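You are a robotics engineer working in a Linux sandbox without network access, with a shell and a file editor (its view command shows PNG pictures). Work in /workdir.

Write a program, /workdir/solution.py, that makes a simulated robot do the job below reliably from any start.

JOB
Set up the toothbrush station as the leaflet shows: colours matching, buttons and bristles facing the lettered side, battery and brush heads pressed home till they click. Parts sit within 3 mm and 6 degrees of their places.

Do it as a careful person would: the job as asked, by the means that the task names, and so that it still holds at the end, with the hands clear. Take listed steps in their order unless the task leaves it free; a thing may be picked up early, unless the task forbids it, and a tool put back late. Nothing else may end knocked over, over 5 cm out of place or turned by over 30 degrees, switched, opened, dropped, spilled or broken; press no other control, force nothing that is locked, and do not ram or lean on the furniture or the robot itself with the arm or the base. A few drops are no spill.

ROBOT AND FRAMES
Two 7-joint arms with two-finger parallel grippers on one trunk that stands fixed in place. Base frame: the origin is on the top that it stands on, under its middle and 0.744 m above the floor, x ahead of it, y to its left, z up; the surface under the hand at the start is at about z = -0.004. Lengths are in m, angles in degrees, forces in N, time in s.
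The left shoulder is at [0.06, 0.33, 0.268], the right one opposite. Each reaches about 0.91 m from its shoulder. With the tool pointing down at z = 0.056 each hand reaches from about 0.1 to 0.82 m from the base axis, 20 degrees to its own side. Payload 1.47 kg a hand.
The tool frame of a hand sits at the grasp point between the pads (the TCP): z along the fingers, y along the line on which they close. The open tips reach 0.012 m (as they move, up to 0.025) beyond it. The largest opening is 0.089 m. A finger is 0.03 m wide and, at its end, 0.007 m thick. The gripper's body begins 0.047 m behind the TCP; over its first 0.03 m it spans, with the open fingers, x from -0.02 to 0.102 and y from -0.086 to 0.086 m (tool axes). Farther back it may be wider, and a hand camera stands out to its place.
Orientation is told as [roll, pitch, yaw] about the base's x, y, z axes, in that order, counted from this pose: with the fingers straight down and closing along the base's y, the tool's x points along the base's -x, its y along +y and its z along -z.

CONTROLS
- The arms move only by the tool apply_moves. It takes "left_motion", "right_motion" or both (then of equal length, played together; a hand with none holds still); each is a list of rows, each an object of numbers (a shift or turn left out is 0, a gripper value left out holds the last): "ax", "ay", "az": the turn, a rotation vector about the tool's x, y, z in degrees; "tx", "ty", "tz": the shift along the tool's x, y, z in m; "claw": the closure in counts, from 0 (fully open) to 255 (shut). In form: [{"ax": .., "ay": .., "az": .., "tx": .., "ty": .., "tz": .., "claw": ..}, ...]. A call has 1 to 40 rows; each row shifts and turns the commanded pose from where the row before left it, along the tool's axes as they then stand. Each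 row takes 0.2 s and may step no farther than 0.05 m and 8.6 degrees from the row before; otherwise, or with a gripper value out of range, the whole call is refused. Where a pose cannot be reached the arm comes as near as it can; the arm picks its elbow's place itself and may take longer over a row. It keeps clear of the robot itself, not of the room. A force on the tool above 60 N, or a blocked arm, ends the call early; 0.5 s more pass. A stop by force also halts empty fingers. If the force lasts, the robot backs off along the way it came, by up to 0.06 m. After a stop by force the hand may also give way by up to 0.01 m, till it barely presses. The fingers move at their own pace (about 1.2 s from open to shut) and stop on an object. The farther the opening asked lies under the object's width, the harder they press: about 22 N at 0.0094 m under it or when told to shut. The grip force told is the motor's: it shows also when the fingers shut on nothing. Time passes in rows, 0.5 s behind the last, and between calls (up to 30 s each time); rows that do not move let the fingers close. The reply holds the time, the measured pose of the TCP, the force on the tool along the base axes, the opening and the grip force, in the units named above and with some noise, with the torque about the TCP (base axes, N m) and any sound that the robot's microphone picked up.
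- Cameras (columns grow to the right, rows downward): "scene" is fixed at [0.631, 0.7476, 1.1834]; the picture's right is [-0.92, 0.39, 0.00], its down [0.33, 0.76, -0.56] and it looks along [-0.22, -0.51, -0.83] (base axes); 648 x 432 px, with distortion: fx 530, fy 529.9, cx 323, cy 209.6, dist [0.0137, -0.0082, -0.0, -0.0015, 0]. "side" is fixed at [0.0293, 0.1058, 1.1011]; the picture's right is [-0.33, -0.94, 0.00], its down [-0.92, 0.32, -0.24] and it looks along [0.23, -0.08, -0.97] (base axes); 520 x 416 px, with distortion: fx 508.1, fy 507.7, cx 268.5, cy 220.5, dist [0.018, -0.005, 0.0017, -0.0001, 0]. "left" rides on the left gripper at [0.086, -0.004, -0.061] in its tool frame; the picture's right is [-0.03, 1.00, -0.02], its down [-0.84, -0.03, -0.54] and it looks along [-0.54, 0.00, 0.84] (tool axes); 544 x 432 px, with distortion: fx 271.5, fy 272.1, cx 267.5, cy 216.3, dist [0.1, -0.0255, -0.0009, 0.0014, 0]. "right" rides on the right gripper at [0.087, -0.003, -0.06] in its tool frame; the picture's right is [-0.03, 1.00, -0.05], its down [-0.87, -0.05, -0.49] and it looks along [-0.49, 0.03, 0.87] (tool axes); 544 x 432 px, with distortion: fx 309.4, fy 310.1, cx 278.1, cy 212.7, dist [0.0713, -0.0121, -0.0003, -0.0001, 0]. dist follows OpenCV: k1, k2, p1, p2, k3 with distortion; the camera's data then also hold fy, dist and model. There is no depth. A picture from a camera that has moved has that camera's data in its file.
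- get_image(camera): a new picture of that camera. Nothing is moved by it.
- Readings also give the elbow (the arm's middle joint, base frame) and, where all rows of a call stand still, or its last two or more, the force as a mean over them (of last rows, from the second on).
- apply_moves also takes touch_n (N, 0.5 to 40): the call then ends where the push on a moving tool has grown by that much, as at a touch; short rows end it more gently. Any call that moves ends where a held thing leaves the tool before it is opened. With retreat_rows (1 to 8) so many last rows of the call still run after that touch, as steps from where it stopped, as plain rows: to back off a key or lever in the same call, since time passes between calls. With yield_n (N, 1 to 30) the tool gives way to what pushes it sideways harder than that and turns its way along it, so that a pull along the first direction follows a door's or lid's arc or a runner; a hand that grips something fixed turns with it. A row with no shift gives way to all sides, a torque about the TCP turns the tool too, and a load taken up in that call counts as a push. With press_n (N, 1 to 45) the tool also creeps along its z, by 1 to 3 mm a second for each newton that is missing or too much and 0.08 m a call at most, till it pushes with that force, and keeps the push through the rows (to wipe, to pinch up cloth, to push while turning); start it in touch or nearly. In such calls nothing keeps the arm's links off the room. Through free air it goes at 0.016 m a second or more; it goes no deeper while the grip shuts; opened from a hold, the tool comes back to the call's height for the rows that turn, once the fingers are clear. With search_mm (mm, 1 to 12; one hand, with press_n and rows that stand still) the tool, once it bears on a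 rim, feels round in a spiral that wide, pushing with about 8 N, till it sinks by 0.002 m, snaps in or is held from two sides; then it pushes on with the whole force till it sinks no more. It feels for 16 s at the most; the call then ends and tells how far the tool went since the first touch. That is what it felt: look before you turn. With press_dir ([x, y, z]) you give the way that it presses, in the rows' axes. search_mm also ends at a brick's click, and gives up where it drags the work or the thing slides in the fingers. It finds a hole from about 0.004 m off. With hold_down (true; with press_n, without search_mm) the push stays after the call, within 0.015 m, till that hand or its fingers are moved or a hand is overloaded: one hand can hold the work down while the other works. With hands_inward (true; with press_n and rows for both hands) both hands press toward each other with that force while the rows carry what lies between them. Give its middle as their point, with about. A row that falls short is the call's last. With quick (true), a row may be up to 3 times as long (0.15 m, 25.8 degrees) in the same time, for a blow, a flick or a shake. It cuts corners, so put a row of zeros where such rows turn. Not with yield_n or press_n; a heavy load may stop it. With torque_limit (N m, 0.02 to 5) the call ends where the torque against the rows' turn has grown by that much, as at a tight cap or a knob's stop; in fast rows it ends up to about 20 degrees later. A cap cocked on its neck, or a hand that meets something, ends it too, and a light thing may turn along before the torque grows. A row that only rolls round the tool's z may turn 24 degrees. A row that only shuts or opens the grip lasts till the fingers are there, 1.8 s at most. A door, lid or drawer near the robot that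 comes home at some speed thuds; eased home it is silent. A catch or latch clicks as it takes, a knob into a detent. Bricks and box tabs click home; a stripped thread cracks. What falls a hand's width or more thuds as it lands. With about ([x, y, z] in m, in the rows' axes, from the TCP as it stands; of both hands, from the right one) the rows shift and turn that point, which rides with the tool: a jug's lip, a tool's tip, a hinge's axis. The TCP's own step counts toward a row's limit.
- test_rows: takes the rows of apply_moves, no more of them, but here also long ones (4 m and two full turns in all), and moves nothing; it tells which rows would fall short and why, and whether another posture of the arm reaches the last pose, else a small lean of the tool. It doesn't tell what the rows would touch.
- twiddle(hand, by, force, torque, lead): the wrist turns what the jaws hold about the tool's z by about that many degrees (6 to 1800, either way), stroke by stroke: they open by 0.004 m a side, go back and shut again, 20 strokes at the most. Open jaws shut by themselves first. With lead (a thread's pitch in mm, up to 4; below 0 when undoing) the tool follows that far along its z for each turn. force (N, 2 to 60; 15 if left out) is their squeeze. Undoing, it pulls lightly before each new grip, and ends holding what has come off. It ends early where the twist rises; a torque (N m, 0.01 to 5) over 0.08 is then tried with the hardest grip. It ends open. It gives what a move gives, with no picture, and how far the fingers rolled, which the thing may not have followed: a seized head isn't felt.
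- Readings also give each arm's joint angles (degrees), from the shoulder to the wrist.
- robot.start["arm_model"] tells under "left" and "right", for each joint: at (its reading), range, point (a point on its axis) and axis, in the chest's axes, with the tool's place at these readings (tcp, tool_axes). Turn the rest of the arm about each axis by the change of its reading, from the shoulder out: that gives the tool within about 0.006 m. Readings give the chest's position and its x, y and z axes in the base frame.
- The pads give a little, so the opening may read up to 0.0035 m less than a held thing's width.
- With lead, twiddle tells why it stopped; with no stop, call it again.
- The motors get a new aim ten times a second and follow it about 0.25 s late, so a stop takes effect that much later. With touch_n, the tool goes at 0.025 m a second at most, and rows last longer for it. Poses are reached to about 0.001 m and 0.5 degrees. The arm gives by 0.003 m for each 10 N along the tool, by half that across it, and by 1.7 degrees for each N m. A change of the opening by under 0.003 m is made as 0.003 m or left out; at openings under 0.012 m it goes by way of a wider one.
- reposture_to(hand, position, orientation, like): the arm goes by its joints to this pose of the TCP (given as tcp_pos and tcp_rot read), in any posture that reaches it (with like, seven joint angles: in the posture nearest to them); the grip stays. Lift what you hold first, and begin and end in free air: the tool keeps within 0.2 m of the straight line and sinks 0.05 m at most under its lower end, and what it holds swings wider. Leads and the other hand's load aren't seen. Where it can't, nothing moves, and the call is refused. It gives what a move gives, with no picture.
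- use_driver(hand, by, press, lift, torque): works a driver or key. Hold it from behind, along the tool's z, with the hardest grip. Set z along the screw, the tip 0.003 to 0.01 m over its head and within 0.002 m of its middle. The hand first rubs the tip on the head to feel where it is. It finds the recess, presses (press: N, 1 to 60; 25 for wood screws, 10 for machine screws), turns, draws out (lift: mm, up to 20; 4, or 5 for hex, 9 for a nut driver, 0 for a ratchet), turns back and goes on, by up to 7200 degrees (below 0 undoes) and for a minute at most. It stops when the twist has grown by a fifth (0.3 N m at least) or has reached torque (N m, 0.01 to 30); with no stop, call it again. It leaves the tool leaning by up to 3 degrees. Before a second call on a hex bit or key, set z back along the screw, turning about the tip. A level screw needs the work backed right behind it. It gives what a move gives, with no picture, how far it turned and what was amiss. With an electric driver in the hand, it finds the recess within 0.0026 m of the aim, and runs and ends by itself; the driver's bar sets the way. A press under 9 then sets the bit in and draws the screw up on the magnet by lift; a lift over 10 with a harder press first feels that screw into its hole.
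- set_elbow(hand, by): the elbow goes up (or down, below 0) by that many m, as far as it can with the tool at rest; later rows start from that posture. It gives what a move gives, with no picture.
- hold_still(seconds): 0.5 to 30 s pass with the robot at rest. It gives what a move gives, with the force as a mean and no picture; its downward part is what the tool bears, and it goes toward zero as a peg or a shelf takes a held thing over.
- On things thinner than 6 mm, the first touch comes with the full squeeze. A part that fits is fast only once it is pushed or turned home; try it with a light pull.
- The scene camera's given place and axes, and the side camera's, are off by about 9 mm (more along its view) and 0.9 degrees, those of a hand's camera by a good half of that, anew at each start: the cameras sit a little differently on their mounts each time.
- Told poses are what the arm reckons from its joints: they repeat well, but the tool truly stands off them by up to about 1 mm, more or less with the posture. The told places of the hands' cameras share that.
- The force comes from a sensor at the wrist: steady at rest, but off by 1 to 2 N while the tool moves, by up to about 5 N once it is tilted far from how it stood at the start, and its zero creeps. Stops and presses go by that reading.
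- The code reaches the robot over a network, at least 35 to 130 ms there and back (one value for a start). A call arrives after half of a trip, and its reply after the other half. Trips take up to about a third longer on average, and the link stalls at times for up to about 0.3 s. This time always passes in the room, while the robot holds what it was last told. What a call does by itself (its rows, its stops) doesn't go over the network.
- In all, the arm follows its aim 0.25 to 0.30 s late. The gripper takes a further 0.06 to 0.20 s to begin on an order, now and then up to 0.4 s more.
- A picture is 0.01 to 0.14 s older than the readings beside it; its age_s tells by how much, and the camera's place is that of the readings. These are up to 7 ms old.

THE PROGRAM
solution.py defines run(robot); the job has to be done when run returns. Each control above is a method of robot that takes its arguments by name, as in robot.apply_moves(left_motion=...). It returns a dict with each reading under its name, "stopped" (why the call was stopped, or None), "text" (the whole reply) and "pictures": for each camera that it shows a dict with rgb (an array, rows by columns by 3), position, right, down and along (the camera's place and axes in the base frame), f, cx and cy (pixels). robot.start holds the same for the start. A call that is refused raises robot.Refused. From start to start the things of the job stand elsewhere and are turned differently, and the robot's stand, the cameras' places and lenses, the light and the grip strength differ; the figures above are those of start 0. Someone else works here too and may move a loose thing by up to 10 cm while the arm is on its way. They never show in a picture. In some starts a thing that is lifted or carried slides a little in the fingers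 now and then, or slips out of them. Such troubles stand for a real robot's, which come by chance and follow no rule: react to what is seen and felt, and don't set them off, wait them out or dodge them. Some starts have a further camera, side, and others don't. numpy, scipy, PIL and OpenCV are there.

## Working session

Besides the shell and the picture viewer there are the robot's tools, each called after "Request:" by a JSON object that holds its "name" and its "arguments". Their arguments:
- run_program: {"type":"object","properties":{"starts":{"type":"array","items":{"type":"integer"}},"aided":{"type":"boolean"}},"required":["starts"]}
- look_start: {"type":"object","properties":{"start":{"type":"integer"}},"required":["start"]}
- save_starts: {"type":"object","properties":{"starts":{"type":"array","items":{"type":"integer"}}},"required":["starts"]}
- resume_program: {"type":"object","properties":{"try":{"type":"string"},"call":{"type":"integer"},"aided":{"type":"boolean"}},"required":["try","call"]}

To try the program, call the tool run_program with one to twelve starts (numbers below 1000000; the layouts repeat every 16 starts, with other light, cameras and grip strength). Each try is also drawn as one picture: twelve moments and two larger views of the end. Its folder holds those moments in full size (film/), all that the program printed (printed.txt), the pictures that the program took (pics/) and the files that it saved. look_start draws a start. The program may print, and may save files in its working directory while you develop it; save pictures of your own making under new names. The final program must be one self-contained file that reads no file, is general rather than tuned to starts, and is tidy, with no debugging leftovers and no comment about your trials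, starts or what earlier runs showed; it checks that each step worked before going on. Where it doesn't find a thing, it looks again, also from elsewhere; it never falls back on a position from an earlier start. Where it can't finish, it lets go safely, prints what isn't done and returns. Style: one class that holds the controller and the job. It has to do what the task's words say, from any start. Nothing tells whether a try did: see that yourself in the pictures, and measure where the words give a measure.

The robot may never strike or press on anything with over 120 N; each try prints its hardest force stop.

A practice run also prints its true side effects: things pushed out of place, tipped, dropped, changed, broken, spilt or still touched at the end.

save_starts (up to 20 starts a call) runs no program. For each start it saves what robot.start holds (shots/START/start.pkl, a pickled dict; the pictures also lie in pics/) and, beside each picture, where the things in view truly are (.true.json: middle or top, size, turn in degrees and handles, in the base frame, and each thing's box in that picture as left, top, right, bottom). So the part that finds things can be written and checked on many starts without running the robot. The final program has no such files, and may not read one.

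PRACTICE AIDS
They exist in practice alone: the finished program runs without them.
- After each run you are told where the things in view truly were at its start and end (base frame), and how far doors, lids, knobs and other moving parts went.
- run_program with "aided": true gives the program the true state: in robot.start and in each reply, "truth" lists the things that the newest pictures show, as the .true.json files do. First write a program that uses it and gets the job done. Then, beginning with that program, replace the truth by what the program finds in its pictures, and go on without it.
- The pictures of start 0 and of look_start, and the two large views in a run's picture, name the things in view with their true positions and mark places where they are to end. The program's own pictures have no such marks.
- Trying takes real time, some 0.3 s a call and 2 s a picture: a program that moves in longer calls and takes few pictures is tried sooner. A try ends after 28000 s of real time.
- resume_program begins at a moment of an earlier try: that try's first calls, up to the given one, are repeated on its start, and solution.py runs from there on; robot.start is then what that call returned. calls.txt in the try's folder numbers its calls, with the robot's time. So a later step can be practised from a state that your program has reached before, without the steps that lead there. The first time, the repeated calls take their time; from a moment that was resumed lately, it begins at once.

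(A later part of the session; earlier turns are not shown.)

Request:
{"name": "run_program", "arguments": {"starts": [104,105,106,107,108,109,110,111]}}

```text
start 104: the program ran to its end; ended at 1448 s after 936 calls; force stops 0; side effects: none; picture: runs/037_start104/film.png
truly, at the start (base frame, m): station base middle [0.195, 0.073, 0.022], turned 85.0 degrees; blue toothbrush handle middle [0.541, 0.309, 0.078], turned -93.0 degrees; blue brush collar middle [0.443, 0.306, 0.003], turned -16.0 degrees; pink toothbrush handle middle [0.355, 0.089, 0.078], turned -59.0 degrees; pink brush collar middle [0.455, 0.08, 0.003], turned 63.0 degrees; green toothbrush handle middle [0.508, 0.229, 0.078], turned -86.0 degrees; green brush collar middle [0.41, 0.311, 0.003], turned -53.0 degrees; floss box middle [0.368, -0.037, 0.022], turned 80.0 degrees; sand timer middle [0.19, -0.361, 0.038], turned 107.0 degrees; rinse cup middle [0.451, -0.322, 0.036], turned -141.0 degrees; brush head middle [0.334, -0.234, 0.049], turned -96.0 degrees; brush head middle [0.333, -0.283, 0.049], turned -104.0 degrees; brush head middle [0.341, -0.318, 0.049], turned -80.0 degrees; battery pack middle [0.393, -0.371, 0.01], turned -45.0 degrees; lid middle [0.676, -0.394, 0.266], turned -134.0 degrees; leaflet middle [0.682, -0.037, 0.136], turned -96.0 degrees
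truly, at the end (base frame, m): station base middle [0.196, 0.074, 0.022], turned 85.0 degrees; blue toothbrush handle middle [0.211, -0.036, 0.1], turned 85.0 degrees; blue brush collar middle [0.211, -0.035, 0.156], turned -81.0 degrees; pink toothbrush handle middle [0.216, 0.023, 0.1], turned 88.0 degrees; pink brush collar middle [0.216, 0.022, 0.156], turned 29.0 degrees; green toothbrush handle middle [0.221, 0.081, 0.1], turned 85.0 degrees; green brush collar middle [0.221, 0.081, 0.156], turned -102.0 degrees; floss box middle [0.157, 0.121, 0.043], turned 85.0 degrees; sand timer middle [0.165, 0.189, 0.06], turned 87.0 degrees; rinse cup middle [0.225, 0.16, 0.057], turned -76.0 degrees; brush head middle [0.218, 0.022, 0.2], turned 87.0 degrees; brush head middle [0.223, 0.081, 0.2], turned 84.0 degrees; brush head middle [0.213, -0.036, 0.2], turned 85.0 degrees; battery pack middle [0.146, 0.0, 0.037], turned 85.0 degrees; parts bin middle [0.353, -0.498, 0.061], turned -113.0 degrees; parts bin middle [0.455, 0.557, 0.061], turned -91.0 degrees

start 105: the program ran to its end; ended at 3547 s after 2785 calls; force stops 0; side effects: collar blue on the floor; picture: runs/037_start105/film.png
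truly, at the start (base frame, m): station base middle [0.299, -0.064, 0.013], turned -1.0 degrees; blue toothbrush handle middle [0.373, 0.254, 0.067], turned -55.0 degrees; blue brush collar middle [0.487, 0.028, -0.005], turned 136.0 degrees; pink toothbrush handle middle [0.331, 0.181, 0.067], turned -115.0 degrees; pink brush collar middle [0.359, 0.354, -0.005], turned 28.0 degrees; green toothbrush handle middle [0.241, 0.209, 0.067], turned -116.0 degrees; green brush collar middle [0.312, 0.394, -0.005], turned 148.0 degrees; floss box middle [0.508, -0.315, 0.013], turned -60.0 degrees; sand timer middle [0.33, 0.115, 0.028], turned 95.0 degrees; rinse cup middle [0.385, -0.297, 0.026], turned -16.0 degrees; brush head middle [0.303, -0.243, 0.039], turned -107.0 degrees; brush head middle [0.295, -0.29, 0.039], turned -85.0 degrees; brush head middle [0.29, -0.347, 0.039], turned -91.0 degrees; battery pack middle [0.347, -0.452, 0.001], turned 122.0 degrees; lid middle [0.61, -0.439, 0.258], turned -70.0 degrees; leaflet middle [0.632, -0.084, 0.12], turned -95.0 degrees
truly, at the end (base frame, m): station base middle [0.3, -0.064, 0.013], turned -1.0 degrees; blue toothbrush handle middle [0.197, -0.085, 0.087], turned -2.0 degrees; blue brush collar middle [0.092, -0.892, -0.74], turned 76.0 degrees; pink toothbrush handle middle [0.253, -0.086, 0.087], turned 0.0 degrees; pink brush collar middle [0.359, 0.354, -0.005], turned 28.0 degrees; green toothbrush handle middle [0.309, -0.087, 0.087], turned -1.0 degrees; green brush collar middle [0.312, 0.394, -0.005], turned 148.0 degrees; floss box middle [0.343, -0.024, 0.033], turned -1.0 degrees; sand timer middle [0.408, -0.027, 0.049], turned 94.0 degrees; rinse cup middle [0.383, -0.085, 0.047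], turned 12.0 degrees; brush head middle [0.303, -0.243, 0.039], turned -107.0 degrees; brush head middle [0.295, -0.29, 0.039], turned -85.0 degrees; brush head middle [0.29, -0.347, 0.039], turned -91.0 degrees; battery pack middle [0.226, -0.021, 0.027], turned 179.0 degrees; parts bin middle [0.307, -0.587, 0.058], turned -97.0 degrees; lid middle [0.61, -0.439, 0.258], turned -70.0 degrees
Setback: the blue collar slipped out of the fingers
Setback: the blue collar is not in sight
Setback: the blue collar is not in sight
Setback: there is no room to take the blue collar
Setback: there is no room to take the blue collar
Setback: there is no room to take the blue collar
Setback: there is no room to take the blue collar
Setback: the blue collar is not in sight
Setback: the blue collar is not in sight
Setback: the blue collar is not in sight
Setback: the blue collar is not in sight
Setback: the blue collar is not in sight
Setback: the blue collar is not in sight
Setback: the blue collar is not in sight
Setback: the blue collar is not in sight
Setback: the blue collar is not in sight
Setback: the blue collar is not in sight
Setback: the blue collar is not in sight
Setback: the blue collar is not in sight
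Setback: the blue collar is not in sight
Setback: the blue collar is not in sight
Setback: the blue collar is not in sight
Setback: the blue collar is not in sight
Setback: the blue collar is not in sight
Setback: the blue collar is not in sight
Setback: the blue collar is not in sight
Not done: blue collar, pink collar, green collar, blue handle's head, pink handle's head, green handle's head (the blue collar is not in sight)

start 106: the program ran to its end; ended at 1574 s after 1024 calls; force stops 0; side effects: none; picture: runs/037_start106/film.png
truly, at the start (base frame, m): station base middle [0.329, 0.063, 0.02], turned -90.0 degrees; blue toothbrush handle middle [0.452, 0.402, 0.078], turned -126.0 degrees; blue brush collar middle [0.228, 0.288, 0.001], turned 71.0 degrees; pink toothbrush handle middle [0.275, 0.257, 0.078], turned -75.0 degrees; pink brush collar middle [0.125, 0.461, 0.001], turned -6.0 degrees; green toothbrush handle middle [0.359, 0.339, 0.078], turned -119.0 degrees; green brush collar middle [0.469, 0.084, 0.001], turned -63.0 degrees; floss box middle [0.151, -0.092, 0.02], turned 143.0 degrees; sand timer middle [0.477, -0.254, 0.037], turned 34.0 degrees; rinse cup middle [0.537, -0.268, 0.035], turned 108.0 degrees; brush head middle [0.358, -0.174, 0.048], turned -81.0 degrees; brush head middle [0.344, -0.207, 0.048], turned -105.0 degrees; brush head middle [0.352, -0.251, 0.048], turned -76.0 degrees; battery pack middle [0.152, 0.004, 0.008], turned -33.0 degrees; lid middle [0.665, -0.318, 0.264], turned -46.0 degrees; laundry detergent middle [0.665, -0.318, 0.139], turned -46.0 degrees
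truly, at the end (base frame, m): station base middle [0.33, 0.053, 0.02], turned -91.0 degrees; blue toothbrush handle middle [0.307, 0.162, 0.1], turned -92.0 degrees; blue brush collar middle [0.307, 0.162, 0.158], turned 50.0 degrees; pink toothbrush handle middle [0.306, 0.103, 0.1], turned -91.0 degrees; pink brush collar middle [0.306, 0.103, 0.158], turned -98.0 degrees; green toothbrush handle middle [0.306, 0.044, 0.1], turned -92.0 degrees; green brush collar middle [0.306, 0.044, 0.158], turned -95.0 degrees; floss box middle [0.374, 0.008, 0.042], turned 89.0 degrees; sand timer middle [0.371, -0.062, 0.059], turned 63.0 degrees; rinse cup middle [0.307, -0.036, 0.057], turned 92.0 degrees; brush head middle [0.304, 0.044, 0.203], turned -91.0 degrees; brush head middle [0.305, 0.162, 0.203], turned -91.0 degrees; brush head middle [0.304, 0.103, 0.203], turned -91.0 degrees; battery pack middle [0.375, 0.132, 0.036], turned 89.0 degrees; parts bin middle [0.386, -0.485, 0.059], turned -83.0 degrees; parts bin middle [0.396, 0.578, 0.059], turned -100.0 degrees
Setback: the hand was stopped on its way
Setback: the blue collar is no longer where it was

start 107: the program ran to its end; ended at 1392 s after 936 calls; force stops 0; side effects: none; picture: runs/037_start107/film.png
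truly, at the start (base frame, m): station base middle [0.319, -0.094, 0.021], turned -162.0 degrees; blue toothbrush handle middle [0.447, 0.147, 0.076], turned -92.0 degrees; blue brush collar middle [0.276, 0.104, 0.003], turned 77.0 degrees; pink toothbrush handle middle [0.443, 0.197, 0.076], turned -95.0 degrees; pink brush collar middle [0.161, 0.037, 0.003], turned 92.0 degrees; green toothbrush handle middle [0.393, 0.196, 0.076], turned -56.0 degrees; green brush collar middle [0.311, 0.236, 0.003], turned 14.0 degrees; floss box middle [0.2, -0.277, 0.021], turned -82.0 degrees; sand timer middle [0.107, -0.258, 0.037], turned 71.0 degrees; rinse cup middle [0.425, -0.451, 0.035], turned -68.0 degrees; brush head middle [0.344, -0.319, 0.048], turned -107.0 degrees; brush head middle [0.324, -0.341, 0.048], turned -95.0 degrees; brush head middle [0.347, -0.417, 0.048], turned -100.0 degrees; battery pack middle [0.261, -0.48, 0.01], turned 64.0 degrees; parts bin middle [0.391, -0.644, 0.057], turned -90.0 degrees; leaflet middle [0.588, -0.116, 0.134], turned -90.0 degrees
truly, at the end (base frame, m): station base middle [0.319, -0.094, 0.021], turned -162.0 degrees; blue toothbrush handle middle [0.411, -0.04, 0.097], turned -162.0 degrees; blue brush collar middle [0.412, -0.04, 0.152], turned 81.0 degrees; pink toothbrush handle middle [0.357, -0.057, 0.097], turned -165.0 degrees; pink brush collar middle [0.357, -0.057, 0.152], turned 108.0 degrees; green toothbrush handle middle [0.303, -0.074, 0.097], turned -162.0 degrees; green brush collar middle [0.303, -0.073, 0.152], turned -24.0 degrees; floss box middle [0.291, -0.147, 0.042], turned -162.0 degrees; sand timer middle [0.228, -0.165, 0.058], turned 47.0 degrees; rinse cup middle [0.232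, -0.099, 0.056], turned 10.0 degrees; brush head middle [0.356, -0.056, 0.194], turned -164.0 degrees; brush head middle [0.411, -0.038, 0.194], turned -163.0 degrees; brush head middle [0.302, -0.072, 0.194], turned -161.0 degrees; battery pack middle [0.404, -0.111, 0.036], turned 18.0 degrees; parts bin middle [0.334, 0.465, 0.057], turned -93.0 degrees; parts bin middle [0.391, -0.644, 0.057], turned -90.0 degrees
Setback: the arm does not reach its goal
Setback: the fingers met something beside the timer

start 108: the program ran to its end; ended at 1342 s after 839 calls; force stops 0; side effects: none; picture: runs/037_start108/film.png
truly, at the start (base frame, m): station base middle [0.198, -0.037, 0.022], turned 73.0 degrees; blue toothbrush handle middle [0.272, 0.167, 0.08], turned -82.0 degrees; blue brush collar middle [0.427, 0.175, 0.003], turned 92.0 degrees; pink toothbrush handle middle [0.349, 0.083, 0.08], turned -88.0 degrees; pink brush collar middle [0.355, 0.221, 0.003], turned 83.0 degrees; green toothbrush handle middle [0.277, 0.247, 0.08], turned -110.0 degrees; green brush collar middle [0.114, 0.172, 0.003], turned -53.0 degrees; floss box middle [0.49, -0.131, 0.022], turned 163.0 degrees; sand timer middle [0.31, -0.119, 0.039], turned 40.0 degrees; rinse cup middle [0.475, -0.364, 0.036], turned 149.0 degrees; brush head middle [0.356, -0.325, 0.049], turned -85.0 degrees; brush head middle [0.358, -0.355, 0.049], turned -78.0 degrees; brush head middle [0.347, -0.407, 0.049], turned -79.0 degrees; battery pack middle [0.453, -0.081, 0.01], turned 32.0 degrees; leaflet middle [0.647, -0.073, 0.135], turned -85.0 degrees; lid middle [0.694, -0.406, 0.265], turned -107.0 degrees
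truly, at the end (base frame, m): station base middle [0.198, -0.037, 0.022], turned 73.0 degrees; blue toothbrush handle middle [0.189, -0.15, 0.102], turned 73.0 degrees; blue brush collar middle [0.188, -0.151, 0.159], turned 45.0 degrees; pink toothbrush handle middle [0.207, -0.093, 0.102], turned 74.0 degrees; pink brush collar middle [0.207, -0.093, 0.159], turned 35.0 degrees; green toothbrush handle middle [0.224, -0.035, 0.102], turned 73.0 degrees; green brush collar middle [0.224, -0.035, 0.159], turned -38.0 degrees; floss box middle [0.169, 0.019, 0.044], turned 73.0 degrees; sand timer middle [0.192, 0.085, 0.061], turned 66.0 degrees; rinse cup middle [0.245, 0.042, 0.058], turned -138.0 degrees; brush head middle [0.191, -0.151, 0.204], turned 73.0 degrees; brush head middle [0.209, -0.093, 0.204], turned 74.0 degrees; brush head middle [0.226, -0.036, 0.204], turned 74.0 degrees; battery pack middle [0.132, -0.1, 0.038], turned -107.0 degrees; parts bin middle [0.363, 0.459, 0.058], turned -89.0 degrees; parts bin middle [0.408, -0.652, 0.058], turned -89.0 degrees

start 109: the program ran to its end; ended at 1566 s after 964 calls; force stops 0; side effects: none; picture: runs/037_start109/film.png
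truly, at the start (base frame, m): station base middle [0.194, -0.02, 0.013], turned -84.0 degrees; blue toothbrush handle middle [0.35, 0.297, 0.067], turned -55.0 degrees; blue brush collar middle [0.352, 0.193, -0.005], turned -65.0 degrees; pink toothbrush handle middle [0.363, 0.416, 0.067], turned -66.0 degrees; pink brush collar middle [0.262, 0.489, -0.005], turned 136.0 degrees; green toothbrush handle middle [0.362, 0.114, 0.067], turned -62.0 degrees; green brush collar middle [0.477, 0.049, -0.005], turned -178.0 degrees; floss box middle [0.237, -0.313, 0.013], turned -169.0 degrees; sand timer middle [0.209, -0.273, 0.028], turned -29.0 degrees; rinse cup middle [0.095, -0.217, 0.026], turned 101.0 degrees; brush head middle [0.376, -0.198, 0.039], turned -102.0 degrees; brush head middle [0.381, -0.254, 0.039], turned -68.0 degrees; brush head middle [0.394, -0.3, 0.039], turned -95.0 degrees; battery pack middle [0.468, -0.235, 0.001], turned -130.0 degrees; leaflet middle [0.633, 0.07, 0.129], turned -86.0 degrees; lid middle [0.684, -0.256, 0.258], turned -100.0 degrees
truly, at the end (base frame, m): station base middle [0.194, -0.022, 0.013], turned -84.0 degrees; blue toothbrush handle middle [0.161, 0.078, 0.088], turned -84.0 degrees; blue brush collar middle [0.16, 0.078, 0.142], turned -104.0 degrees; pink toothbrush handle middle [0.166, 0.022, 0.088], turned -83.0 degrees; pink brush collar middle [0.166, 0.023, 0.142], turned 112.0 degrees; green toothbrush handle middle [0.172, -0.034, 0.088], turned -83.0 degrees; green brush collar middle [0.172, -0.034, 0.142], turned 141.0 degrees; floss box middle [0.24, -0.06, 0.033], turned 96.0 degrees; sand timer middle [0.245, -0.126, 0.049], turned -23.0 degrees; rinse cup middle [0.182, -0.108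, 0.047], turned 122.0 degrees; brush head middle [0.164, 0.022, 0.184], turned -84.0 degrees; brush head middle [0.17, -0.034, 0.184], turned -84.0 degrees; brush head middle [0.159, 0.077, 0.183], turned -89.0 degrees; battery pack middle [0.227, 0.057, 0.028], turned -84.0 degrees; parts bin middle [0.352, 0.613, 0.058], turned -84.0 degrees; parts bin middle [0.429, -0.459, 0.058], turned -101.0 degrees
Setback: the hand was stopped on its way

start 110: the program ran to its end; ended at 2976 s after 1783 calls; force stops 0; side effects: none; picture: runs/037_start110/film.png
truly, at the start (base frame, m): station base middle [0.202, -0.122, 0.016], turned 2.0 degrees; blue toothbrush handle middle [0.189, 0.09, 0.071], turned -97.0 degrees; blue brush collar middle [0.303, 0.364, -0.002], turned 110.0 degrees; pink toothbrush handle middle [0.296, 0.17, 0.071], turned -52.0 degrees; pink brush collar middle [0.417, 0.315, -0.002], turned -7.0 degrees; green toothbrush handle middle [0.424, 0.231, 0.071], turned -99.0 degrees; green brush collar middle [0.431, 0.12, -0.002], turned 91.0 degrees; floss box middle [0.188, -0.423, 0.016], turned 43.0 degrees; sand timer middle [0.486, -0.159, 0.032], turned 149.0 degrees; rinse cup middle [0.4, 0.023, 0.03], turned -107.0 degrees; brush head middle [0.334, -0.305, 0.043], turned -100.0 degrees; brush head middle [0.32, -0.33, 0.043], turned -104.0 degrees; brush head middle [0.316, -0.431, 0.043], turned -102.0 degrees; battery pack middle [0.374, -0.287, 0.004], turned -82.0 degrees; lid middle [0.633, -0.428, 0.26], turned -131.0 degrees; leaflet middle [0.648, -0.083, 0.137], turned -88.0 degrees
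truly, at the end (base frame, m): station base middle [0.202, -0.125, 0.016], turned 5.0 degrees; blue toothbrush handle middle [0.099, -0.158, 0.092], turned 6.0 degrees; blue brush collar middle [0.099, -0.158, 0.147], turned -140.0 degrees; pink toothbrush handle middle [0.157, -0.153, 0.092], turned 4.0 degrees; pink brush collar middle [0.157, -0.153, 0.147], turned -55.0 degrees; green toothbrush handle middle [0.214, -0.148, 0.092], turned 4.0 degrees; green brush collar middle [0.214, -0.147, 0.147], turned 50.0 degrees; floss box middle [0.242, -0.08, 0.037], turned -175.0 degrees; sand timer middle [0.308, -0.076, 0.053], turned 170.0 degrees; rinse cup middle [0.289, -0.139, 0.051], turned -117.0 degrees; brush head middle [0.1, -0.16, 0.19], turned 6.0 degrees; brush head middle [0.156, -0.155, 0.19], turned -18.0 degrees; brush head middle [0.214, -0.15, 0.191], turned 4.0 degrees; battery pack middle [0.123, -0.089, 0.031], turned 5.0 degrees; parts bin middle [0.347, -0.58, 0.052], turned -122.0 degrees; parts bin middle [0.377, 0.485, 0.052], turned -90.0 degrees
Setback: the floss is no longer where it was
Setback: the blue handle slipped out of the fingers
Setback: the blue handle slipped out of the fingers
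Setback: there is no room to take the blue handle
Setback: the hand was stopped on its way
Setback: the green collar is no longer where it was
Setback: the fingers met something beside the pink handle's head
Setback: the fingers met something beside the pink handle's head
Setback: there is no room to take the green handle's head

start 111: the program ran to its end; ended at 1343 s after 866 calls; force stops 0; side effects: none; picture: runs/037_start111/film.png
truly, at the start (base frame, m): station base middle [0.319, 0.101, 0.014], turned -90.0 degrees; blue toothbrush handle middle [0.453, 0.4, 0.068], turned -52.0 degrees; blue brush collar middle [0.334, 0.352, -0.003], turned -97.0 degrees; pink toothbrush handle middle [0.486, 0.209, 0.068], turned -113.0 degrees; pink brush collar middle [0.405, 0.373, -0.003], turned -119.0 degrees; green toothbrush handle middle [0.267, 0.275, 0.068], turned -110.0 degrees; green brush collar middle [0.212, 0.196, -0.003], turned -77.0 degrees; floss box middle [0.208, 0.043, 0.014], turned -160.0 degrees; sand timer middle [0.432, -0.252, 0.03], turned -30.0 degrees; rinse cup middle [0.269, -0.245, 0.028], turned -91.0 degrees; brush head middle [0.339, -0.16, 0.041], turned -100.0 degrees; brush head middle [0.329, -0.254, 0.041], turned -81.0 degrees; brush head middle [0.344, -0.297, 0.041], turned -91.0 degrees; battery pack middle [0.452, 0.059, 0.003], turned 116.0 degrees; leaflet middle [0.638, 0.081, 0.12], turned -93.0 degrees; lid middle [0.7, 0.393, 0.102], turned -114.0 degrees
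truly, at the end (base frame, m): station base middle [0.32, 0.102, 0.014], turned -90.0 degrees; blue toothbrush handle middle [0.296, 0.203, 0.089], turned -89.0 degrees; blue brush collar middle [0.297, 0.203, 0.142], turned -126.0 degrees; pink toothbrush handle middle [0.296, 0.147, 0.089], turned -88.0 degrees; pink brush collar middle [0.297, 0.148, 0.142], turned -163.0 degrees; green toothbrush handle middle [0.297, 0.092, 0.089], turned -88.0 degrees; green brush collar middle [0.297, 0.093, 0.142], turned -89.0 degrees; floss box middle [0.36, 0.06, 0.035], turned -90.0 degrees; sand timer middle [0.359, -0.005, 0.05], turned 0.0 degrees; rinse cup middle [0.3, 0.019, 0.048], turned -60.0 degrees; brush head middle [0.295, 0.092, 0.184], turned -88.0 degrees; brush head middle [0.294, 0.147, 0.184], turned -88.0 degrees; brush head middle [0.294, 0.203, 0.184], turned -89.0 degrees; battery pack middle [0.36, 0.176, 0.03], turned 90.0 degrees; parts bin middle [0.385, -0.512, 0.057], turned -92.0 degrees; parts bin middle [0.421, 0.576, 0.057], turned -92.0 degrees
```

```bash
cd /workdir && ls runs/037_start110 runs/037_start105 && cat runs/037_start110/printed.txt && sed -n 1,5p runs/037_start110/calls.txt | cut -c1-300 && cat dev/sheet.py
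```

```text
runs/037_start105:
calls.txt
film
film.png
pics
printed.txt
solution.py

runs/037_start110:
calls.txt
film
film.png
pics
printed.txt
solution.py
Setback: the floss is no longer where it was
Setback: the blue handle slipped out of the fingers
Setback: the blue handle slipped out of the fingers
Setback: there is no room to take the blue handle
Setback: the hand was stopped on its way
Setback: the green collar is no longer where it was
Setback: the fingers met something beside the pink handle's head
Setback: the fingers met something beside the pink handle's head
Setback: there is no room to take the green handle's head
1 1.1 s apply_moves
2 5.6 s reposture_to
3 6.8 s apply_moves
4 11.5 s reposture_to
5 11.7 s test_rows
"""python dev/sheet.py RUN t0 t1 [step] -> viz/sheet.png: the program's pictures between two times"""
import sys,glob,numpy as np,cv2
run=glob.glob(f'runs/{sys.argv[1]}')[0]; t0,t1=map(float,sys.argv[2:4]); step=int(sys.argv[4]) if len(sys.argv)>4 else 1
calls=[l.split() for l in open(run+'/calls.txt') if 'get_image' in l]
pics=sorted(glob.glob(run+'/pics/*.png'),key=lambda p:int(p.split('/')[-1].split('_')[0]))
pics=pics[len(pics)-len(calls):]
ims=[]
for c,p in [(c,p) for c,p in zip(calls,pics) if t0<=float(c[1])<=t1][::step][:30]:
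    im=cv2.resize(cv2.imread(p),(272,216),interpolation=cv2.INTER_AREA); cv2.putText(im,f'{c[0]} {c[1]}s',(3,14),0,.5,(0,255,255),1); ims.append(im)
n=len(ims); w=5 if n>12 else 4
ims+=[ims[0]*0]*(-n%w)
cv2.imwrite('viz/sheet.png',np.vstack([np.hstack(ims[i:i+w]) for i in range(0,len(ims),w)])); print(n)
```

```bash
cd /workdir && sed -n 1,305p src/h_job.py
```

```text
    # ------------------------------------------------------------ choosing moves

    def seats(self, thing):
        """The poses in which a part is home; it faces midway between the base and its carrier."""
        carrier = self.things[thing.carrier].pose
        skew = np.clip(heading((inverse(self.base.pose) @ carrier)[:3, 0]) / 2, -1.5, 1.5)
        place = placed(self.base.pose, apply(carrier, thing.seat * self.scale))
        return [place @ turn("z", skew + spin) for spin in thing.twins]

    def seat_of(self, thing, near):
        return max(self.seats(thing), key=lambda pose: np.sum(pose[:3, :3] * near[:3, :3]))

    def on_seat(self, thing, pose):
        """Tells whether a part with this pose stands in its seat or on its rim."""
        if pose is None or not self.things[thing.carrier].done or lean(pose) > 40:
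            return False
        return np.hypot(*(pose - self.seat_of(thing, pose))[:2, 3]) < 0.006

    def by_station(self, thing, margin):
        return (footprint(self.cloud(thing), margin) & footprint(self.cloud(self.base), 0.004)).any()

    def picks(self, thing, room):
        """The grasps for which there is room, the best first; poorer kinds only for want of good ones."""
        picks, holds = [], thing.holds
        kinds = [(0.008, 0, 0), (0.008, 0.007, 3), (0.008, -0.007, 3), (0.008, 0.012, 7), (0.008, -0.012, 7)]
        if lying := lean(thing.pose) > 45:
            length = thing.skin[:, 2].max()
            holds = length * np.array([0.55, 0.68, 0.42, 0.28, 0.5] if length > 0.06 else [0.5, 0.66])
            kinds.append((0.002, 0, 2))
        for (dip, edge, worse), (rank, hold) in itertools.product(kinds, enumerate(holds)):
            if worse and any(pick.cost < 5 for pick in picks):
                break
            options = list(grasps(thing, self.scale, hold, dip, edge))
            for width, play in itertools.product({round(grasp.width, 2) for grasp in options}, (0.018, 0.009)):
                group = [grasp for grasp in options if round(grasp.width, 2) == width]
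                opening = min(group[0].width + play, WIDEST)
                costs, rolls = work_cost(room, self.hand.arm, [grasp.tool for grasp in group], opening)
                for grasp, cost, roll in zip(group, costs, rolls):
                    blind = 1.5 * ramp(abs(grasp.spin), 25, 75) * (len(thing.twins) == 1 and not lying)
                    cost += (worse + blind + (grasp.pitch / (40 if lying else 25)) ** 2 + 0.6 * rank
                             + 14 * grasp.loss + 20 * width - 50 * (play - 0.018))
                    picks.append(altered(grasp, thing=thing, opening=opening, cost=cost, roll=roll,
                                         poses=[grasp.tool]))
            picks = self.ranked(picks)
        return picks

    def moves(self, thing, room, picks, goals):
        """Each pick paired with each goal of the part, with their cost."""
        moves = []
        for width in {round(pick.width, 3) for pick in picks}:
            group = [(pick, goal, goal @ inverse(thing.pose) @ pick.tool)
                     for pick in picks if round(pick.width, 3) == width for goal in goals]
            group = [option for option in group if points_down(option[2])]
            if group:
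                costs, rolls = work_cost(room, self.hand.arm, [tool for _, _, tool in group], width + 0.009)
                moves += [altered(pick, goal=goal, poses=[pick.tool, tool],
                                  later=2 * ramp(np.hypot(goal[0, 3], 1.5 * goal[1, 3]), 0.45, 0.65),
                                  cost=pick.cost + cost + ((roll - pick.roll) / 200) ** 2)
                          for (pick, goal, tool), cost, roll in zip(group, costs, rolls)]
        return moves

    def free_places(self, thing, room, rotation):
        """Poses on the table for a part that is tipped so, with much room and in good reach."""
        grid, shoulder = GROUND[::8, ::8].reshape(-1, 2), self.hand.arm.points[0, :2]
        grid = grid[(grid[:, 0] > 0.14) & (grid[:, 0] < 0.6) & (np.abs(grid[:, 1] - 0.64 * shoulder[1]) < 0.295)]
        free = room_left(room, np.c_[grid, np.full(len(grid), self.level + 0.015)], 0)
        merit = (free - 0.15 * np.abs(np.linalg.norm(grid - shoulder, axis=1) - 0.32)
                 - 0.08 * np.linalg.norm(grid - thing.pose[:2, 3], axis=1))
        merit[free < 0.055] = -1
        places = []
        while len(places) < 6 and merit.max() > -1:
            places.append((*grid[merit.argmax()], self.level))
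            merit[np.linalg.norm(grid - places[-1][:2], axis=1) < 0.09] = -1
        return [resting(thing, turn("z", yaw) @ rotation, self.scale, place)
                for place in places for yaw in range(0, 360, 20)]

    def home_moves(self, thing):
        """The moves of a standing part into its seat; a box goes by its broad faces."""
        if lean(thing.pose) > 45:
            return []
        room, seats = self.room(thing), self.seats(thing)
        picks = [pick for pick in self.picks(thing, room) if thing.spins != SQUARE or pick.width < 0.028]
        return self.moves(thing, room, picks[:500 // len(seats)], seats)

    def aside_moves(self, thing):
        """The moves of a part into the open, each with the cost that it leaves for later."""
        room, rotation = self.room(thing), levelled(thing)
        picks, places = self.picks(thing, room), self.free_places(thing, room, rotation)
        moves = self.moves(thing, room, picks[:10], places)
        if lean(rotation) < 45 or not picks:
            return moves
        upright = tipping(rotation[:3, 2 if lean(rotation) < 135 else 1]) @ rotation
        steep = [altered(grasp, cost=0, roll=0) for grasp in grasps(thing, self.scale, picks[0].hold)
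                 if grasp.pitch in (-30, 53)]
        now, steep = ([pick for pick in group if points_down(upright @ inverse(thing.pose) @ pick.tool)]
                      for group in (picks, steep))
        next_picks = self.moves(thing, room, steep, places)
        for move in moves:
            next_cost = min([20] + [pick.cost for pick in next_picks if pick.goal is move.goal])
            move.later = 7 + 4 * thing.shifts + next_cost
        return moves + self.moves(thing, room, now[:14], self.free_places(thing, room, upright))

    def drag_moves(self, thing):
        """The ways to draw a part toward the open, with the fingertips on top of it."""
        def openness(way):
            passage = room_left(room, upper + np.linspace(0.25, 1, 4)[:, None, None] * way, 0).min(1)
            above = room_left(room, upper.mean(0) + way + np.outer((0.01, 0.04, 0.08), UP), 0)
            return 20 * passage.clip(max=0.004).mean() + above.mean()

        room, cloud = self.room(thing), self.cloud(thing)
        upper, top = (cloud[cloud[:, 2] > z] for z in (cloud[:, 2].mean(), cloud[:, 2].max() - MM))
        way = max(np.vstack([around(np.radians(ALL_ROUND), length, 0) for length in (0.02, 0.04)]), key=openness)
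        tools = [shift(*top.mean(0)) @ turn("z", heading(way)) @ tool for tool in touches()]
        costs = work_cost(room, self.hand.arm, tools, 0)[0]
        return [Record(poses=[tool, shift(*way) @ tool], opening=0, cost=cost + ((180 - lean(tool)) / 30) ** 2)
                for tool, cost in zip(tools, costs)]

    def best_move(self, planner, thing):
        """The best move that a planner finds, or None; changes hands where that is worth it."""
        working, plans = self.hand, []
        for self.hand in sorted(self.hands.values(), key=lambda hand: hand is not working):
            change = 3 * (self.hand is not working)
            if not (plans and plans[0][0] < change) and (moves := self.ranked(planner(thing))):
                plans.append((moves[0].total + change, self.hand.name, moves))
        self.hand = working
        for _, name, moves in sorted(plans):
            self.use(name)
            if move := self.first_reachable(moves):
                return move
        return None

    def blockers(self, thing, pose):
        """The parts that leave too little room to grip a part at this pose, the uppermost first."""
        def tightness(stacks):
            away = sum(stacks, [])
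            picks = self.picks(altered(thing, pose=pose), self.room(thing, *away))
            return (picks[0].cost if picks else 80) + sum(5 + 3 * other.done for other in away)

        def reach(stack):
            return np.hypot(*(self.middle(stack[-1]) - apply(pose, thing.skin.mean(0)))[:2])

        stacks = [[top for top in self.parts if top.done and top.carrier == other.name] + [other]
                  for other in self.others(thing, self.base) if other.carrier == "base" or not other.done]
        stacks = [stack for stack in stacks if reach(stack) < 0.12 and not any(part.clicked for part in stack)
                  and not (stack[-1].name == thing.carrier and self.on_seat(thing, pose))]
        if not stacks or (now := tightness([])) < 6:
            return []
        least = tightness(stacks)
        for stack in sorted(stacks, key=reach, reverse=True):
            fewer = [other for other in stacks if other is not stack]
            if (cost := tightness(fewer) if fewer else now) < least:
                stacks, least = fewer, cost
        return sum(stacks, []) if least < now else []

    # ------------------------------------------------------------ handling parts

    def seize(self, pick):
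        """Grips a part after a last look at it."""
        thing, tips = pick.thing, apply(pick.tool, UP * tip_reach(pick.width))
        rise = self.cloud(thing)[:, 2].max() - tips[2] + 0.02
        note("PLAN", thing.name, "cost", round(pick.cost, 1), "pitch", pick.pitch, "spin", round(pick.spin), "open", round(pick.opening, 3), show(getattr(pick, "goal", None)))
        self.grip(pick.opening)
        self.travel(self.over(pick.tool, rise), [pick.tool])
        turning = 3 * (thing.twins != ALL_ROUND or lean(thing.pose) > 45)
        fit = self.fit([self.look()], thing, thing.pose, (1.5, 1.5, 0, 0, 0, turning))
        if fit.quality < 0.3:
            middle, fit.pose = self.middle(thing), thing.pose
            found_again = any(np.linalg.norm(middle - spot) < 0.005 for spot in thing.missed)
            thing.missed.append(middle)
            if not found_again or thing.merit < thing.least + DOUBT:
                raise RuntimeError(f"the {thing.name} is no longer where it was")
        tool = fit.pose @ inverse(thing.pose) @ pick.tool
        thing.pose = fit.pose
        thing.cramped |= pick.cost > 10
        self.hand.failures.append((pick.tool, 5))  # until it has worked
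        if np.ptp(self.cloud(thing)[:, 2]) < 0.01:
            self.go(self.over(tool, rise - 0.008), raised(tool, 0.003), touch_n=6)
            self.lower(raised(tool, -0.006), 2.5)
            self.go(raised(self.hand.aim, 0.001 + tip_reach(pick.width) - tip_reach(pick.opening)))
        elif not self.follow([self.over(tool, rise - 0.008), tool], touch_n=6):
            if apart(tool, self.tool())[0] > 0.003:
                fingers = apply(self.tool(), skin(hand_solids(pick.opening)[0][:2], 0.007))
                thing.bumps.append(fingers[fingers[:, 2] < fingers[:, 2].min() + 0.002])
                raise RuntimeError(f"the fingers met something beside the {thing.name}")
            self.go(raised(self.tool(), 0.001))
        self.grip(0)
        note("gripped", round(pick.width, 4), self.opening())
        if not -0.007 < self.opening() - pick.width < 0.005 or self.opening() < 0.003:
            raise RuntimeError(f"the fingers did not close on the {thing.name}")
        self.hand.failures.pop()
        thing.cramped, thing.bumps, thing.last_seen = False, [], []
        pose = inverse(placed(tool, self.tool()[:3, 3])) @ thing.pose
        pose = shift(y=-apply(pose, UP * pick.hold * self.scale)[1]) @ pose
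        self.load = Record(thing=thing, pose=pose, origin=thing.pose, width=self.opening(), rise=rise)

    def take(self, pick):
        """Grips a part and lifts it clear."""
        self.seize(pick)
        thing = pick.thing
        thing.done = False
        self.go(self.over(self.hand.aim, 0.03 + thing.entry * self.on_seat(thing, thing.pose)))

    def let_go(self, play=0.013):
        """Opens the fingers by so much and draws them up from the part."""
        load, self.load = self.load, None
        load.thing.pose, load.thing.merit = self.tool() @ load.pose, np.inf
        load.thing.last_seen, load.thing.missed = [self.middle(load.thing)], []
        self.grip(load.width + play)
        self.go(raised(self.hand.aim, load.rise))

    def lower(self, goal, force):
        """Goes slowly toward a pose, until it bears with a force, and eases off."""
        self.follow(stepped([self.hand.aim, goal], 0.0015, 1), touch_n=force)
        if self.tool()[2, 3] - self.hand.aim[2, 3] > 0.002:
            self.follow([self.tool()])

    def watch_load(self, view):
        """Sees how the load sits in the fingers, where it may have slid."""
        load, yaw = self.load, heading(view.tool[:3, 1]) - 90
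        pads, before = apply(inverse(load.pose), UP * 0.015), view.tool @ load.pose
        rolls = 3 * (load.thing.spins == ALL_ROUND != load.thing.twins)
        fit, *others = (self.fit([view], load.thing, before, (along, 0.7, down, 0, tilt, rolls), pads, yaw)
                        for along, down, tilt in ((1, 0, 0), (0, 4, 4), (6, 0, 0)))
        for other in others:
            if other.quality > fit.quality + 0.13 and apart(before, other.pose)[0] > 0.0025:
                fit = other
        if fit.quality > 0.15:
            load.pose = inverse(view.tool) @ fit.pose

    def set_down(self, goal):
        """Puts the load on the table, in a given pose."""
        tool = goal @ inverse(self.load.pose)
        self.travel(raised(tool, 0.045), [tool])
        self.watch_load(self.look())
        tool = goal @ inverse(self.load.pose)
        self.follow([raised(tool, 0.035), raised(tool, 0.012)], touch_n=4)
        self.lower(raised(tool, -0.005), 2.5)
        self.let_go(max(0.013, 0.036 - self.load.width))

    def drag(self, thing, first, last):
        """Bears lightly on a part with the shut fingertips and draws it along."""
        self.grip(0)
        self.travel(raised(first, 0.01) @ shift(z=-0.02), [first, last])
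        self.hand.failures.append((first, 5))
        self.go(raised(first, 0.008), touch_n=4)
        self.lower(raised(first, -0.006), 3)
        bearing, way = raised(self.tool(), -0.0015), last @ inverse(first)
        self.follow(stepped([self.hand.aim, bearing, way @ bearing], 0.004, 1))
        thing.pose, thing.bumps = way @ thing.pose, []
        self.go(raised(self.hand.aim, 0.012), raised(self.hand.aim, 0.02) @ shift(z=-0.02))

    def set_aside(self, thing):
        """Moves a part that has just been located into the open."""
        if move := self.best_move(self.aside_moves, thing):
            self.take(move)
            thing.shifts = (thing.shifts + 1) * (lean(move.goal) > 45)
            self.set_down(move.goal)
        elif thing.cramped and (move := self.best_move(self.drag_moves, thing)):
            self.drag(thing, *move.poses)
        else:
            thing.cramped, thing.bumps = True, thing.bumps[1:]
            raise RuntimeError(f"there is no room to take the {thing.name}")

    def make_room(self, thing):
        """Sets aside what is in a part's way, and else, or before that goes back, the part itself."""
        others = self.blockers(thing, thing.pose) or self.blockers(thing, self.seats(thing)[0])
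        for other in others + [thing] * (not others or any(other.done for other in others)):
            if others and not self.on_seat(other, other.pose):
                self.locate(other)
            self.set_aside(other)

    def align(self, thing):
        """Looks at the load and at its seat; returns the pose of the tool that seats it."""
        view, carrier = self.look(), self.things[thing.carrier]
        self.watch_load(view)
        spread = (2, 2, 0, 0, 0, 0.5) if carrier is self.base else (1, 1, 0, 0, 0, 0)
        under = self.fit([view], carrier, carrier.pose, spread, thing.seat * self.scale)
        if under.quality < 0.22 and under.share > 0.1:
            self.upset = True
            raise RuntimeError(f"the seat of the {thing.name} has moved")
        carrier.pose = under.pose
        return self.seat_of(thing, view.tool @ self.load.pose) @ inverse(self.load.pose)

    def peck(self, thing, tool, offsets):
        """Lowers the load, each time a little elsewhere; tells whether it got past the rim."""
        gap = thing.entry * self.scale + 0.002
        for along, across in offsets:
            aim = shift(*(along * np.cross(tool[:3, 1], UP) + across * tool[:3, 1]) * MM) @ tool
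            self.go(raised(self.hand.aim, 0.002), raised(aim, gap + 0.003))
            self.lower(raised(aim, -0.003), 4)
            gap = self.tool()[2, 3] - tool[2, 3]
            note("GAP", thing.name, (along, across), round(gap * 1000, 1))
            if gap < thing.inside * self.scale or self.clicked:
                if gap > 0.002 and not thing.clicks:
                    self.lower(raised(self.hand.aim, -gap - 0.003), 5)
                return True
        return False

    def feel_round(self, thing, tool):
        """Bears lightly on a rim and feels round for the way in; tells whether the load sank in."""
        self.play([{"tx": 0.0}] * 8, press_n=8, search_mm=4, press_dir=(-self.hand.aim[2, :3]).tolist())
        self.arrived(self.tool())
        note("GAP2", thing.name, ((self.tool() - tool)[:3, 3] * 1000).round(1))
        return self.tool()[2, 3] - tool[2, 3] < thing.inside * self.scale or self.clicked
```

```bash
cd /workdir && sed -n 366,540p src/h_job.py
```

```text
        self.let_go()

    # ------------------------------------------------------------ checking

    def judge(self, views, thing):
        """Finds a part on its seat in some views and tells whether it is down in it."""
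        thing.done = True  # so that it is fitted along with its carrier
        self.refit(views, self.base, (2, 2, 0, 0, 0, 0.5))
        if thing.carrier != "base":
            self.refit(views, self.things[thing.carrier], (1, 1, 0, 0, 0, 0))
        seat = self.seats(thing)[0]
        first = faced([self.uncovered(view, thing, seat) for view in views], thing, seat, self.scale)
        starts = [first, raised(first, thing.entry / 3), raised(first, thing.entry)]
        starts += [seat @ turn("z", yaw) for yaw in range(30, 360, 30) if thing.spins == OPPOSITE]
        fits = [self.fit(views, thing, start, (1.5, 1.5, 2, 1, 1, 6 * (thing.twins != ALL_ROUND)))
                for start in starts]
        fit = max(fits, key=lambda fit: fit.quality + 0.05 * (fit is fits[0]))
        if fit.quality < 0.4 and not thing.clicked:
            starts = [raised(seat, 0.004) @ turn("z", toward) @ turn("y", slant) @ turn("z", -toward)
                      for slant in (10, 20, 30) for toward in range(0, 360, 30)]
            askew = best_fit(self.fit(views, thing, start, (2, 2, 2, 5, 5, 0)) for start in starts)
            fit = askew if askew.quality > max(0.53, fit.quality + 0.2) else fit
        off = (fit.pose - seat)[:3, 3]
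        note("CHECK", thing.name, round(fit.quality, 2), (off * 1000).round(1), round(lean(fit.pose), 1), round(wrap(heading(fit.pose[:3, 0]) - heading(seat[:3, 0])), 1))
        if fit.quality < 0.33:
            thing.pose = shift(*seat[:2, 3] + 0.01, self.level)
            return False
        proud = off[2] > (0.0025 if thing.clicks else 0.004)
        is_down = np.hypot(*off[:2]) < 0.0028 and lean(fit.pose) < 4 and not proud
        thing.pose = placed(squared(fit.pose), (*fit.pose[:2, 3], seat[2, 3])) if is_down else fit.pose
        return is_down

    def inspect(self, thing):
        """Looks whether a part is home, in doubt a second time; tells how far it is turned amiss."""
        views = []
        for farther in (0.0, 0.04):
            thing.pose = self.seats(thing)[0]
            views += self.close_views(thing, farther)
            thing.done = self.judge(views, thing) and thing.clicked == thing.clicks
            if thing.clicked and not thing.done:
                thing.pose, thing.done = self.seats(thing)[0], True
            amiss = apart(thing.pose, self.seat_of(thing, thing.pose))[1]
            off_front = min(abs(wrap(heading(apply(inverse(thing.pose), view.pose[:3, 3])) + 90)) for view in views)
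            allowed = 3.5 + 2.5 * ramp(off_front, 35, 50)  # from the side, a turn is seen less well
            if thing.done and (amiss < allowed or thing.spins != ALL_ROUND or len(thing.twins) > 1):
                return 0.0
        return amiss * thing.done

    def check(self, thing):
        """Inspects a part; in its seat it is turned to the front or pressed home, if need be."""
        for _ in range(2):
            amiss = self.inspect(thing)
            gap = (thing.pose - self.seats(thing)[0])[2, 3]
            if amiss:
                self.straighten(thing)
            elif thing.clicks and not thing.clicked and self.on_seat(thing, thing.pose) and gap < thing.inside:
                self.press_on_top(thing)
            else:
                return
        thing.done = self.inspect(thing) < 6 and thing.done

    def review(self):
        """Finds the station again and checks what stands loose on it."""
        middle = apply(self.base.pose, UP * 0.03)
        self.use_nearer(middle)
        yaw = heading(-self.hand.aim[:3, 0])
        views = [self.look_at(middle, 0.38, yaw + spin, 20) for spin in (0, 60, -60)]
        self.refit(views, self.base, (6, 6, 0, 0, 0, 3), [find_base(views, self.level)])
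        for thing in self.parts:
            if thing.done and thing.carrier == "base" and not thing.clicked:
                self.check(thing)
        self.upset, self.finished = False, not self.undone()

    # ------------------------------------------------------------ the job

    def free_hand(self):
        """After a step has gone wrong: puts any load down in the open and lifts the hand."""
        if self.load:
            self.go(self.over(self.hand.aim, np.clip(0.3 - self.hand.aim[2, 3], 0.001, 0.04)))
            thing, room = self.load.thing, self.room()
            thing.pose = self.hand.aim @ self.load.pose
            hold = Record(tool=self.hand.aim, width=self.load.width, cost=0, roll=self.read("joint angles")[6])
            move = self.first_reachable(
                self.moves(thing, room, [hold], self.free_places(thing, room, levelled(thing))))
            self.set_down(move.goal if move else self.load.origin)
        else:
            self.grip(self.opening() + 0.012)
            self.follow([self.over(self.hand.aim, np.clip(0.3 - self.hand.aim[2, 3], 0.001, 0.06))])

    def recover(self, thing):
        """Finds a part that has fallen, and takes it off the station if it lies there."""
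        if thing.pose is not None and self.by_station(thing, 0.12):
            self.upset = True
            if self.on_seat(thing, thing.pose):
                self.check(thing)
        if not self.on_seat(thing, thing.pose):
            self.locate(thing)
        if self.by_station(thing, 0) and not self.on_seat(thing, thing.pose):
            self.make_room(thing)
        else:
            self.dropped = None

    def move_on(self, thing):
        """Finds a part and makes the next move toward its seat."""
        if not self.on_seat(thing, thing.pose):
            self.locate(thing)
        if self.on_seat(thing, thing.pose):
            self.check(thing)
            if thing.done or not self.on_seat(thing, thing.pose):
                return
        elif thing.spins == OPPOSITE and lean(thing.pose) < 45:
            self.face_bristles(thing)
        move = self.best_move(self.home_moves, thing)
        if move is None or (move.cost > 8 and self.blockers(thing, thing.pose)):
            self.make_room(thing)
            return
        self.take(move)
        self.insert(thing, move.goal)
        self.check(thing)

    def doubt(self):
        """Where steps keep failing, the sighting may be wrong: has the part sought anew."""
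        for thing in [self.dropped] if self.dropped else self.undone()[:1]:
            if thing.pose is not None and not self.load and 0 < thing.merit < thing.least + 1.5 * DOUBT:
                thing.missed.append(self.middle(thing))
                thing.pose, thing.last_seen = None, []

    def undone(self):
        return [thing for thing in self.parts if not thing.done]

    def step(self):
        """Does the next thing that is to do."""
        keep_state(self)
        if self.trouble:
            self.free_hand()
            self.trouble = None
        if not self.ready:
            self.get_ready()
        elif self.dropped:
            self.recover(self.dropped)
        elif self.upset or not self.undone():
            self.review()
        else:
            self.move_on(self.undone()[0])

    def attempt(self, action):
        try:
            action()
        except (RuntimeError, ValueError, self.robot.Refused) as trouble:
            note("TROUBLE", trouble, where())
            self.trouble = str(trouble)
            print("Setback:", self.trouble)

    def run(self):
        fewest, fruitless = len(self.parts), 0
        while not self.finished and fruitless < PATIENCE:
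            self.variation = (0, 0, 1, -1, 0.5, -0.5)[fruitless % 6]
            self.attempt(self.step)
            fruitless += 1
            if self.trouble and self.ready and fruitless % 5 == 4:
                self.doubt()
            if len(self.undone()) < fewest:
                fewest, fruitless, self.guard = len(self.undone()), 0, {}
        if self.undone():
            print("Not done:", ", ".join(thing.name for thing in self.undone()), f"({self.trouble})")
        elif not self.finished:
            print(f"Not done: the last look at the station ({self.trouble})")
        if self.trouble:
            self.attempt(self.free_hand)
        self.attempt(self.park)


def run(robot):
    StationSetup(robot).run()
```

```bash
cd /workdir && grep -c . runs/037_start110/calls.txt; awk '{print $4}' runs/037_start110/calls.txt | sort | uniq -c; grep get_image runs/037_start110/calls.txt | awk '{printf "%s:%s ", $1, $2}' | cut -c1-3000
```

```text
1783
    832 apply_moves
    262 get_image
     49 reposture_to
    640 test_rows
7:13.4 12:19.5 16:25.3 19:28.0 26:35.3 31:41.4 35:48.8 38:52.4 44:57.9 48:62.2 52:65.4 58:75.4 64:81.5 68:85.7 75:123.9 79:127.3 83:131.6 92:147.2 96:150.4 101:158.0 111:180.6 115:184.2 119:188.1 124:200.9 131:215.2 136:221.2 146:245.3 151:254.3 160:280.8 165:288.9 175:320.5 184:332.9 194:346.4 199:355.2 207:394.2 216:408.1 226:421.8 231:429.8 239:443.7 248:456.2 250:457.4 269:476.9 274:482.5 279:491.1 283:494.5 291:510.0 300:520.1 311:533.5 315:537.5 319:541.6 323:543.6 336:607.3 347:630.0 354:647.1 362:683.8 373:698.0 383:711.6 388:716.6 396:728.1 405:741.1 415:753.2 419:757.0 424:764.8 428:768.6 436:787.4 445:799.0 454:808.3 458:812.0 469:827.6 473:830.8 481:855.3 498:873.0 502:876.7 507:884.6 512:892.2 516:895.3 520:901.2 528:937.7 537:949.4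 546:961.4 550:965.1 557:981.9 563:987.1 567:995.0 573:1001.7 577:1005.5 581:1008.4 585:1012.7 589:1015.6 593:1019.3 597:1023.5 602:1031.2 612:1073.3 627:1086.4 631:1095.3 637:1102.6 641:1106.0 645:1113.4 649:1116.4 655:1133.2 659:1135.2 677:1185.6 681:1195.3 697:1239.3 701:1242.9 705:1248.0 710:1255.5 726:1294.9 730:1298.6 738:1334.5 747:1348.5 756:1361.9 760:1365.5 768:1383.8 777:1400.3 786:1413.2 791:1425.8 802:1442.6 806:1446.3 814:1460.6 823:1478.3 834:1494.6 839:1503.0 844:1509.2 849:1516.4 856:1526.7 875:1552.6 880:1560.4 884:1563.1 888:1565.9 895:1574.3 910:1599.3 914:1608.8 922:1636.5 931:1655.2 940:1669.1 944:1673.1 949:1683.8 953:1686.3 961:1701.1 972:1713.9 974:1715.0 985:1730.6 989:1732.9 994:1744.3 999:1752.3 1009:1766.0 1020:1781.3 1032:1800.6 1036:1803.2 1041:1814.0 1045:1817.9 1053:1831.2 1061:1837.7 1065:1841.5 1073:1853.8 1084:1865.1 1093:1877.5 1097:1880.7 1104:1894.6 1114:1909.5 1118:1912.9 1126:1923.0 1135:1933.2 1137:1934.3 1155:1955.0 1159:1964.0 1166:1979.0 1174:1992.0 1180:1998.5 1188:2007.7 1197:2021.2 1199:2022.3 1220:2046.3 1224:2049.5 1228:2054.2 1232:2057.5 1237:2069.5 1242:2082.2 1248:2092.8 1253:2097.8 1260:2104.0 1265:2111.7 1272:2147.2 1277:2153.6 1283:2164.9 1288:2182.2 1294:2192.6 1298:2195.0 1303:2221.0 1310:2233.2 1314:2238.0 1319:2246.9 1325:2260.7 1328:2264.0 1331:2267.5 1334:2271.1 1341:2278.6 1344:2281.9 1347:2285.6 1350:2288.3 1355:2308.2 1362:2317.9 1370:2340.4 1380:2348.4 1385:2358.3 1393:2383.1 1405:2396.7 1415:2409.6 1420:2414.4 1430:2452.6 1441:2463.4 1446:2468.2 1454:2503.2 1463:2516.3 1473:2534.2 1477:2537.3 1481:2542.1 1485:2545.5 1493:2581.4 1502:2595.4 1511:2608.3 1515:2611.8 1520:2624.3 1528:2631.3 1537:2645.9 1560:2669.1 1565:2677.1 1570:2683.6 1575:2690.8 1601:2728.2 1606:2737.0 1616:2756.6 1620:2758.7 1624:2761.8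 1630:2770.2 1635:2776.0 1640:2782.0 1649:2803.7 1658:2820.3 1676:2840.0 1680:2843.2 1684:2846.8 1688:2850.1 1692:2854.4 1697:2862.3 1702:2870.8 1707:2878.6 1712:2886.5 1717:2894.2 1722:2901.4 1726:2907.1 1731:2920.8 1736:2935.4 1740:2937.5 1744:2940.1 1748:2942.2 1755:2947.7 1768:2962.1 1772:2964.2 1777:2969.0 1781:2972.1 
```

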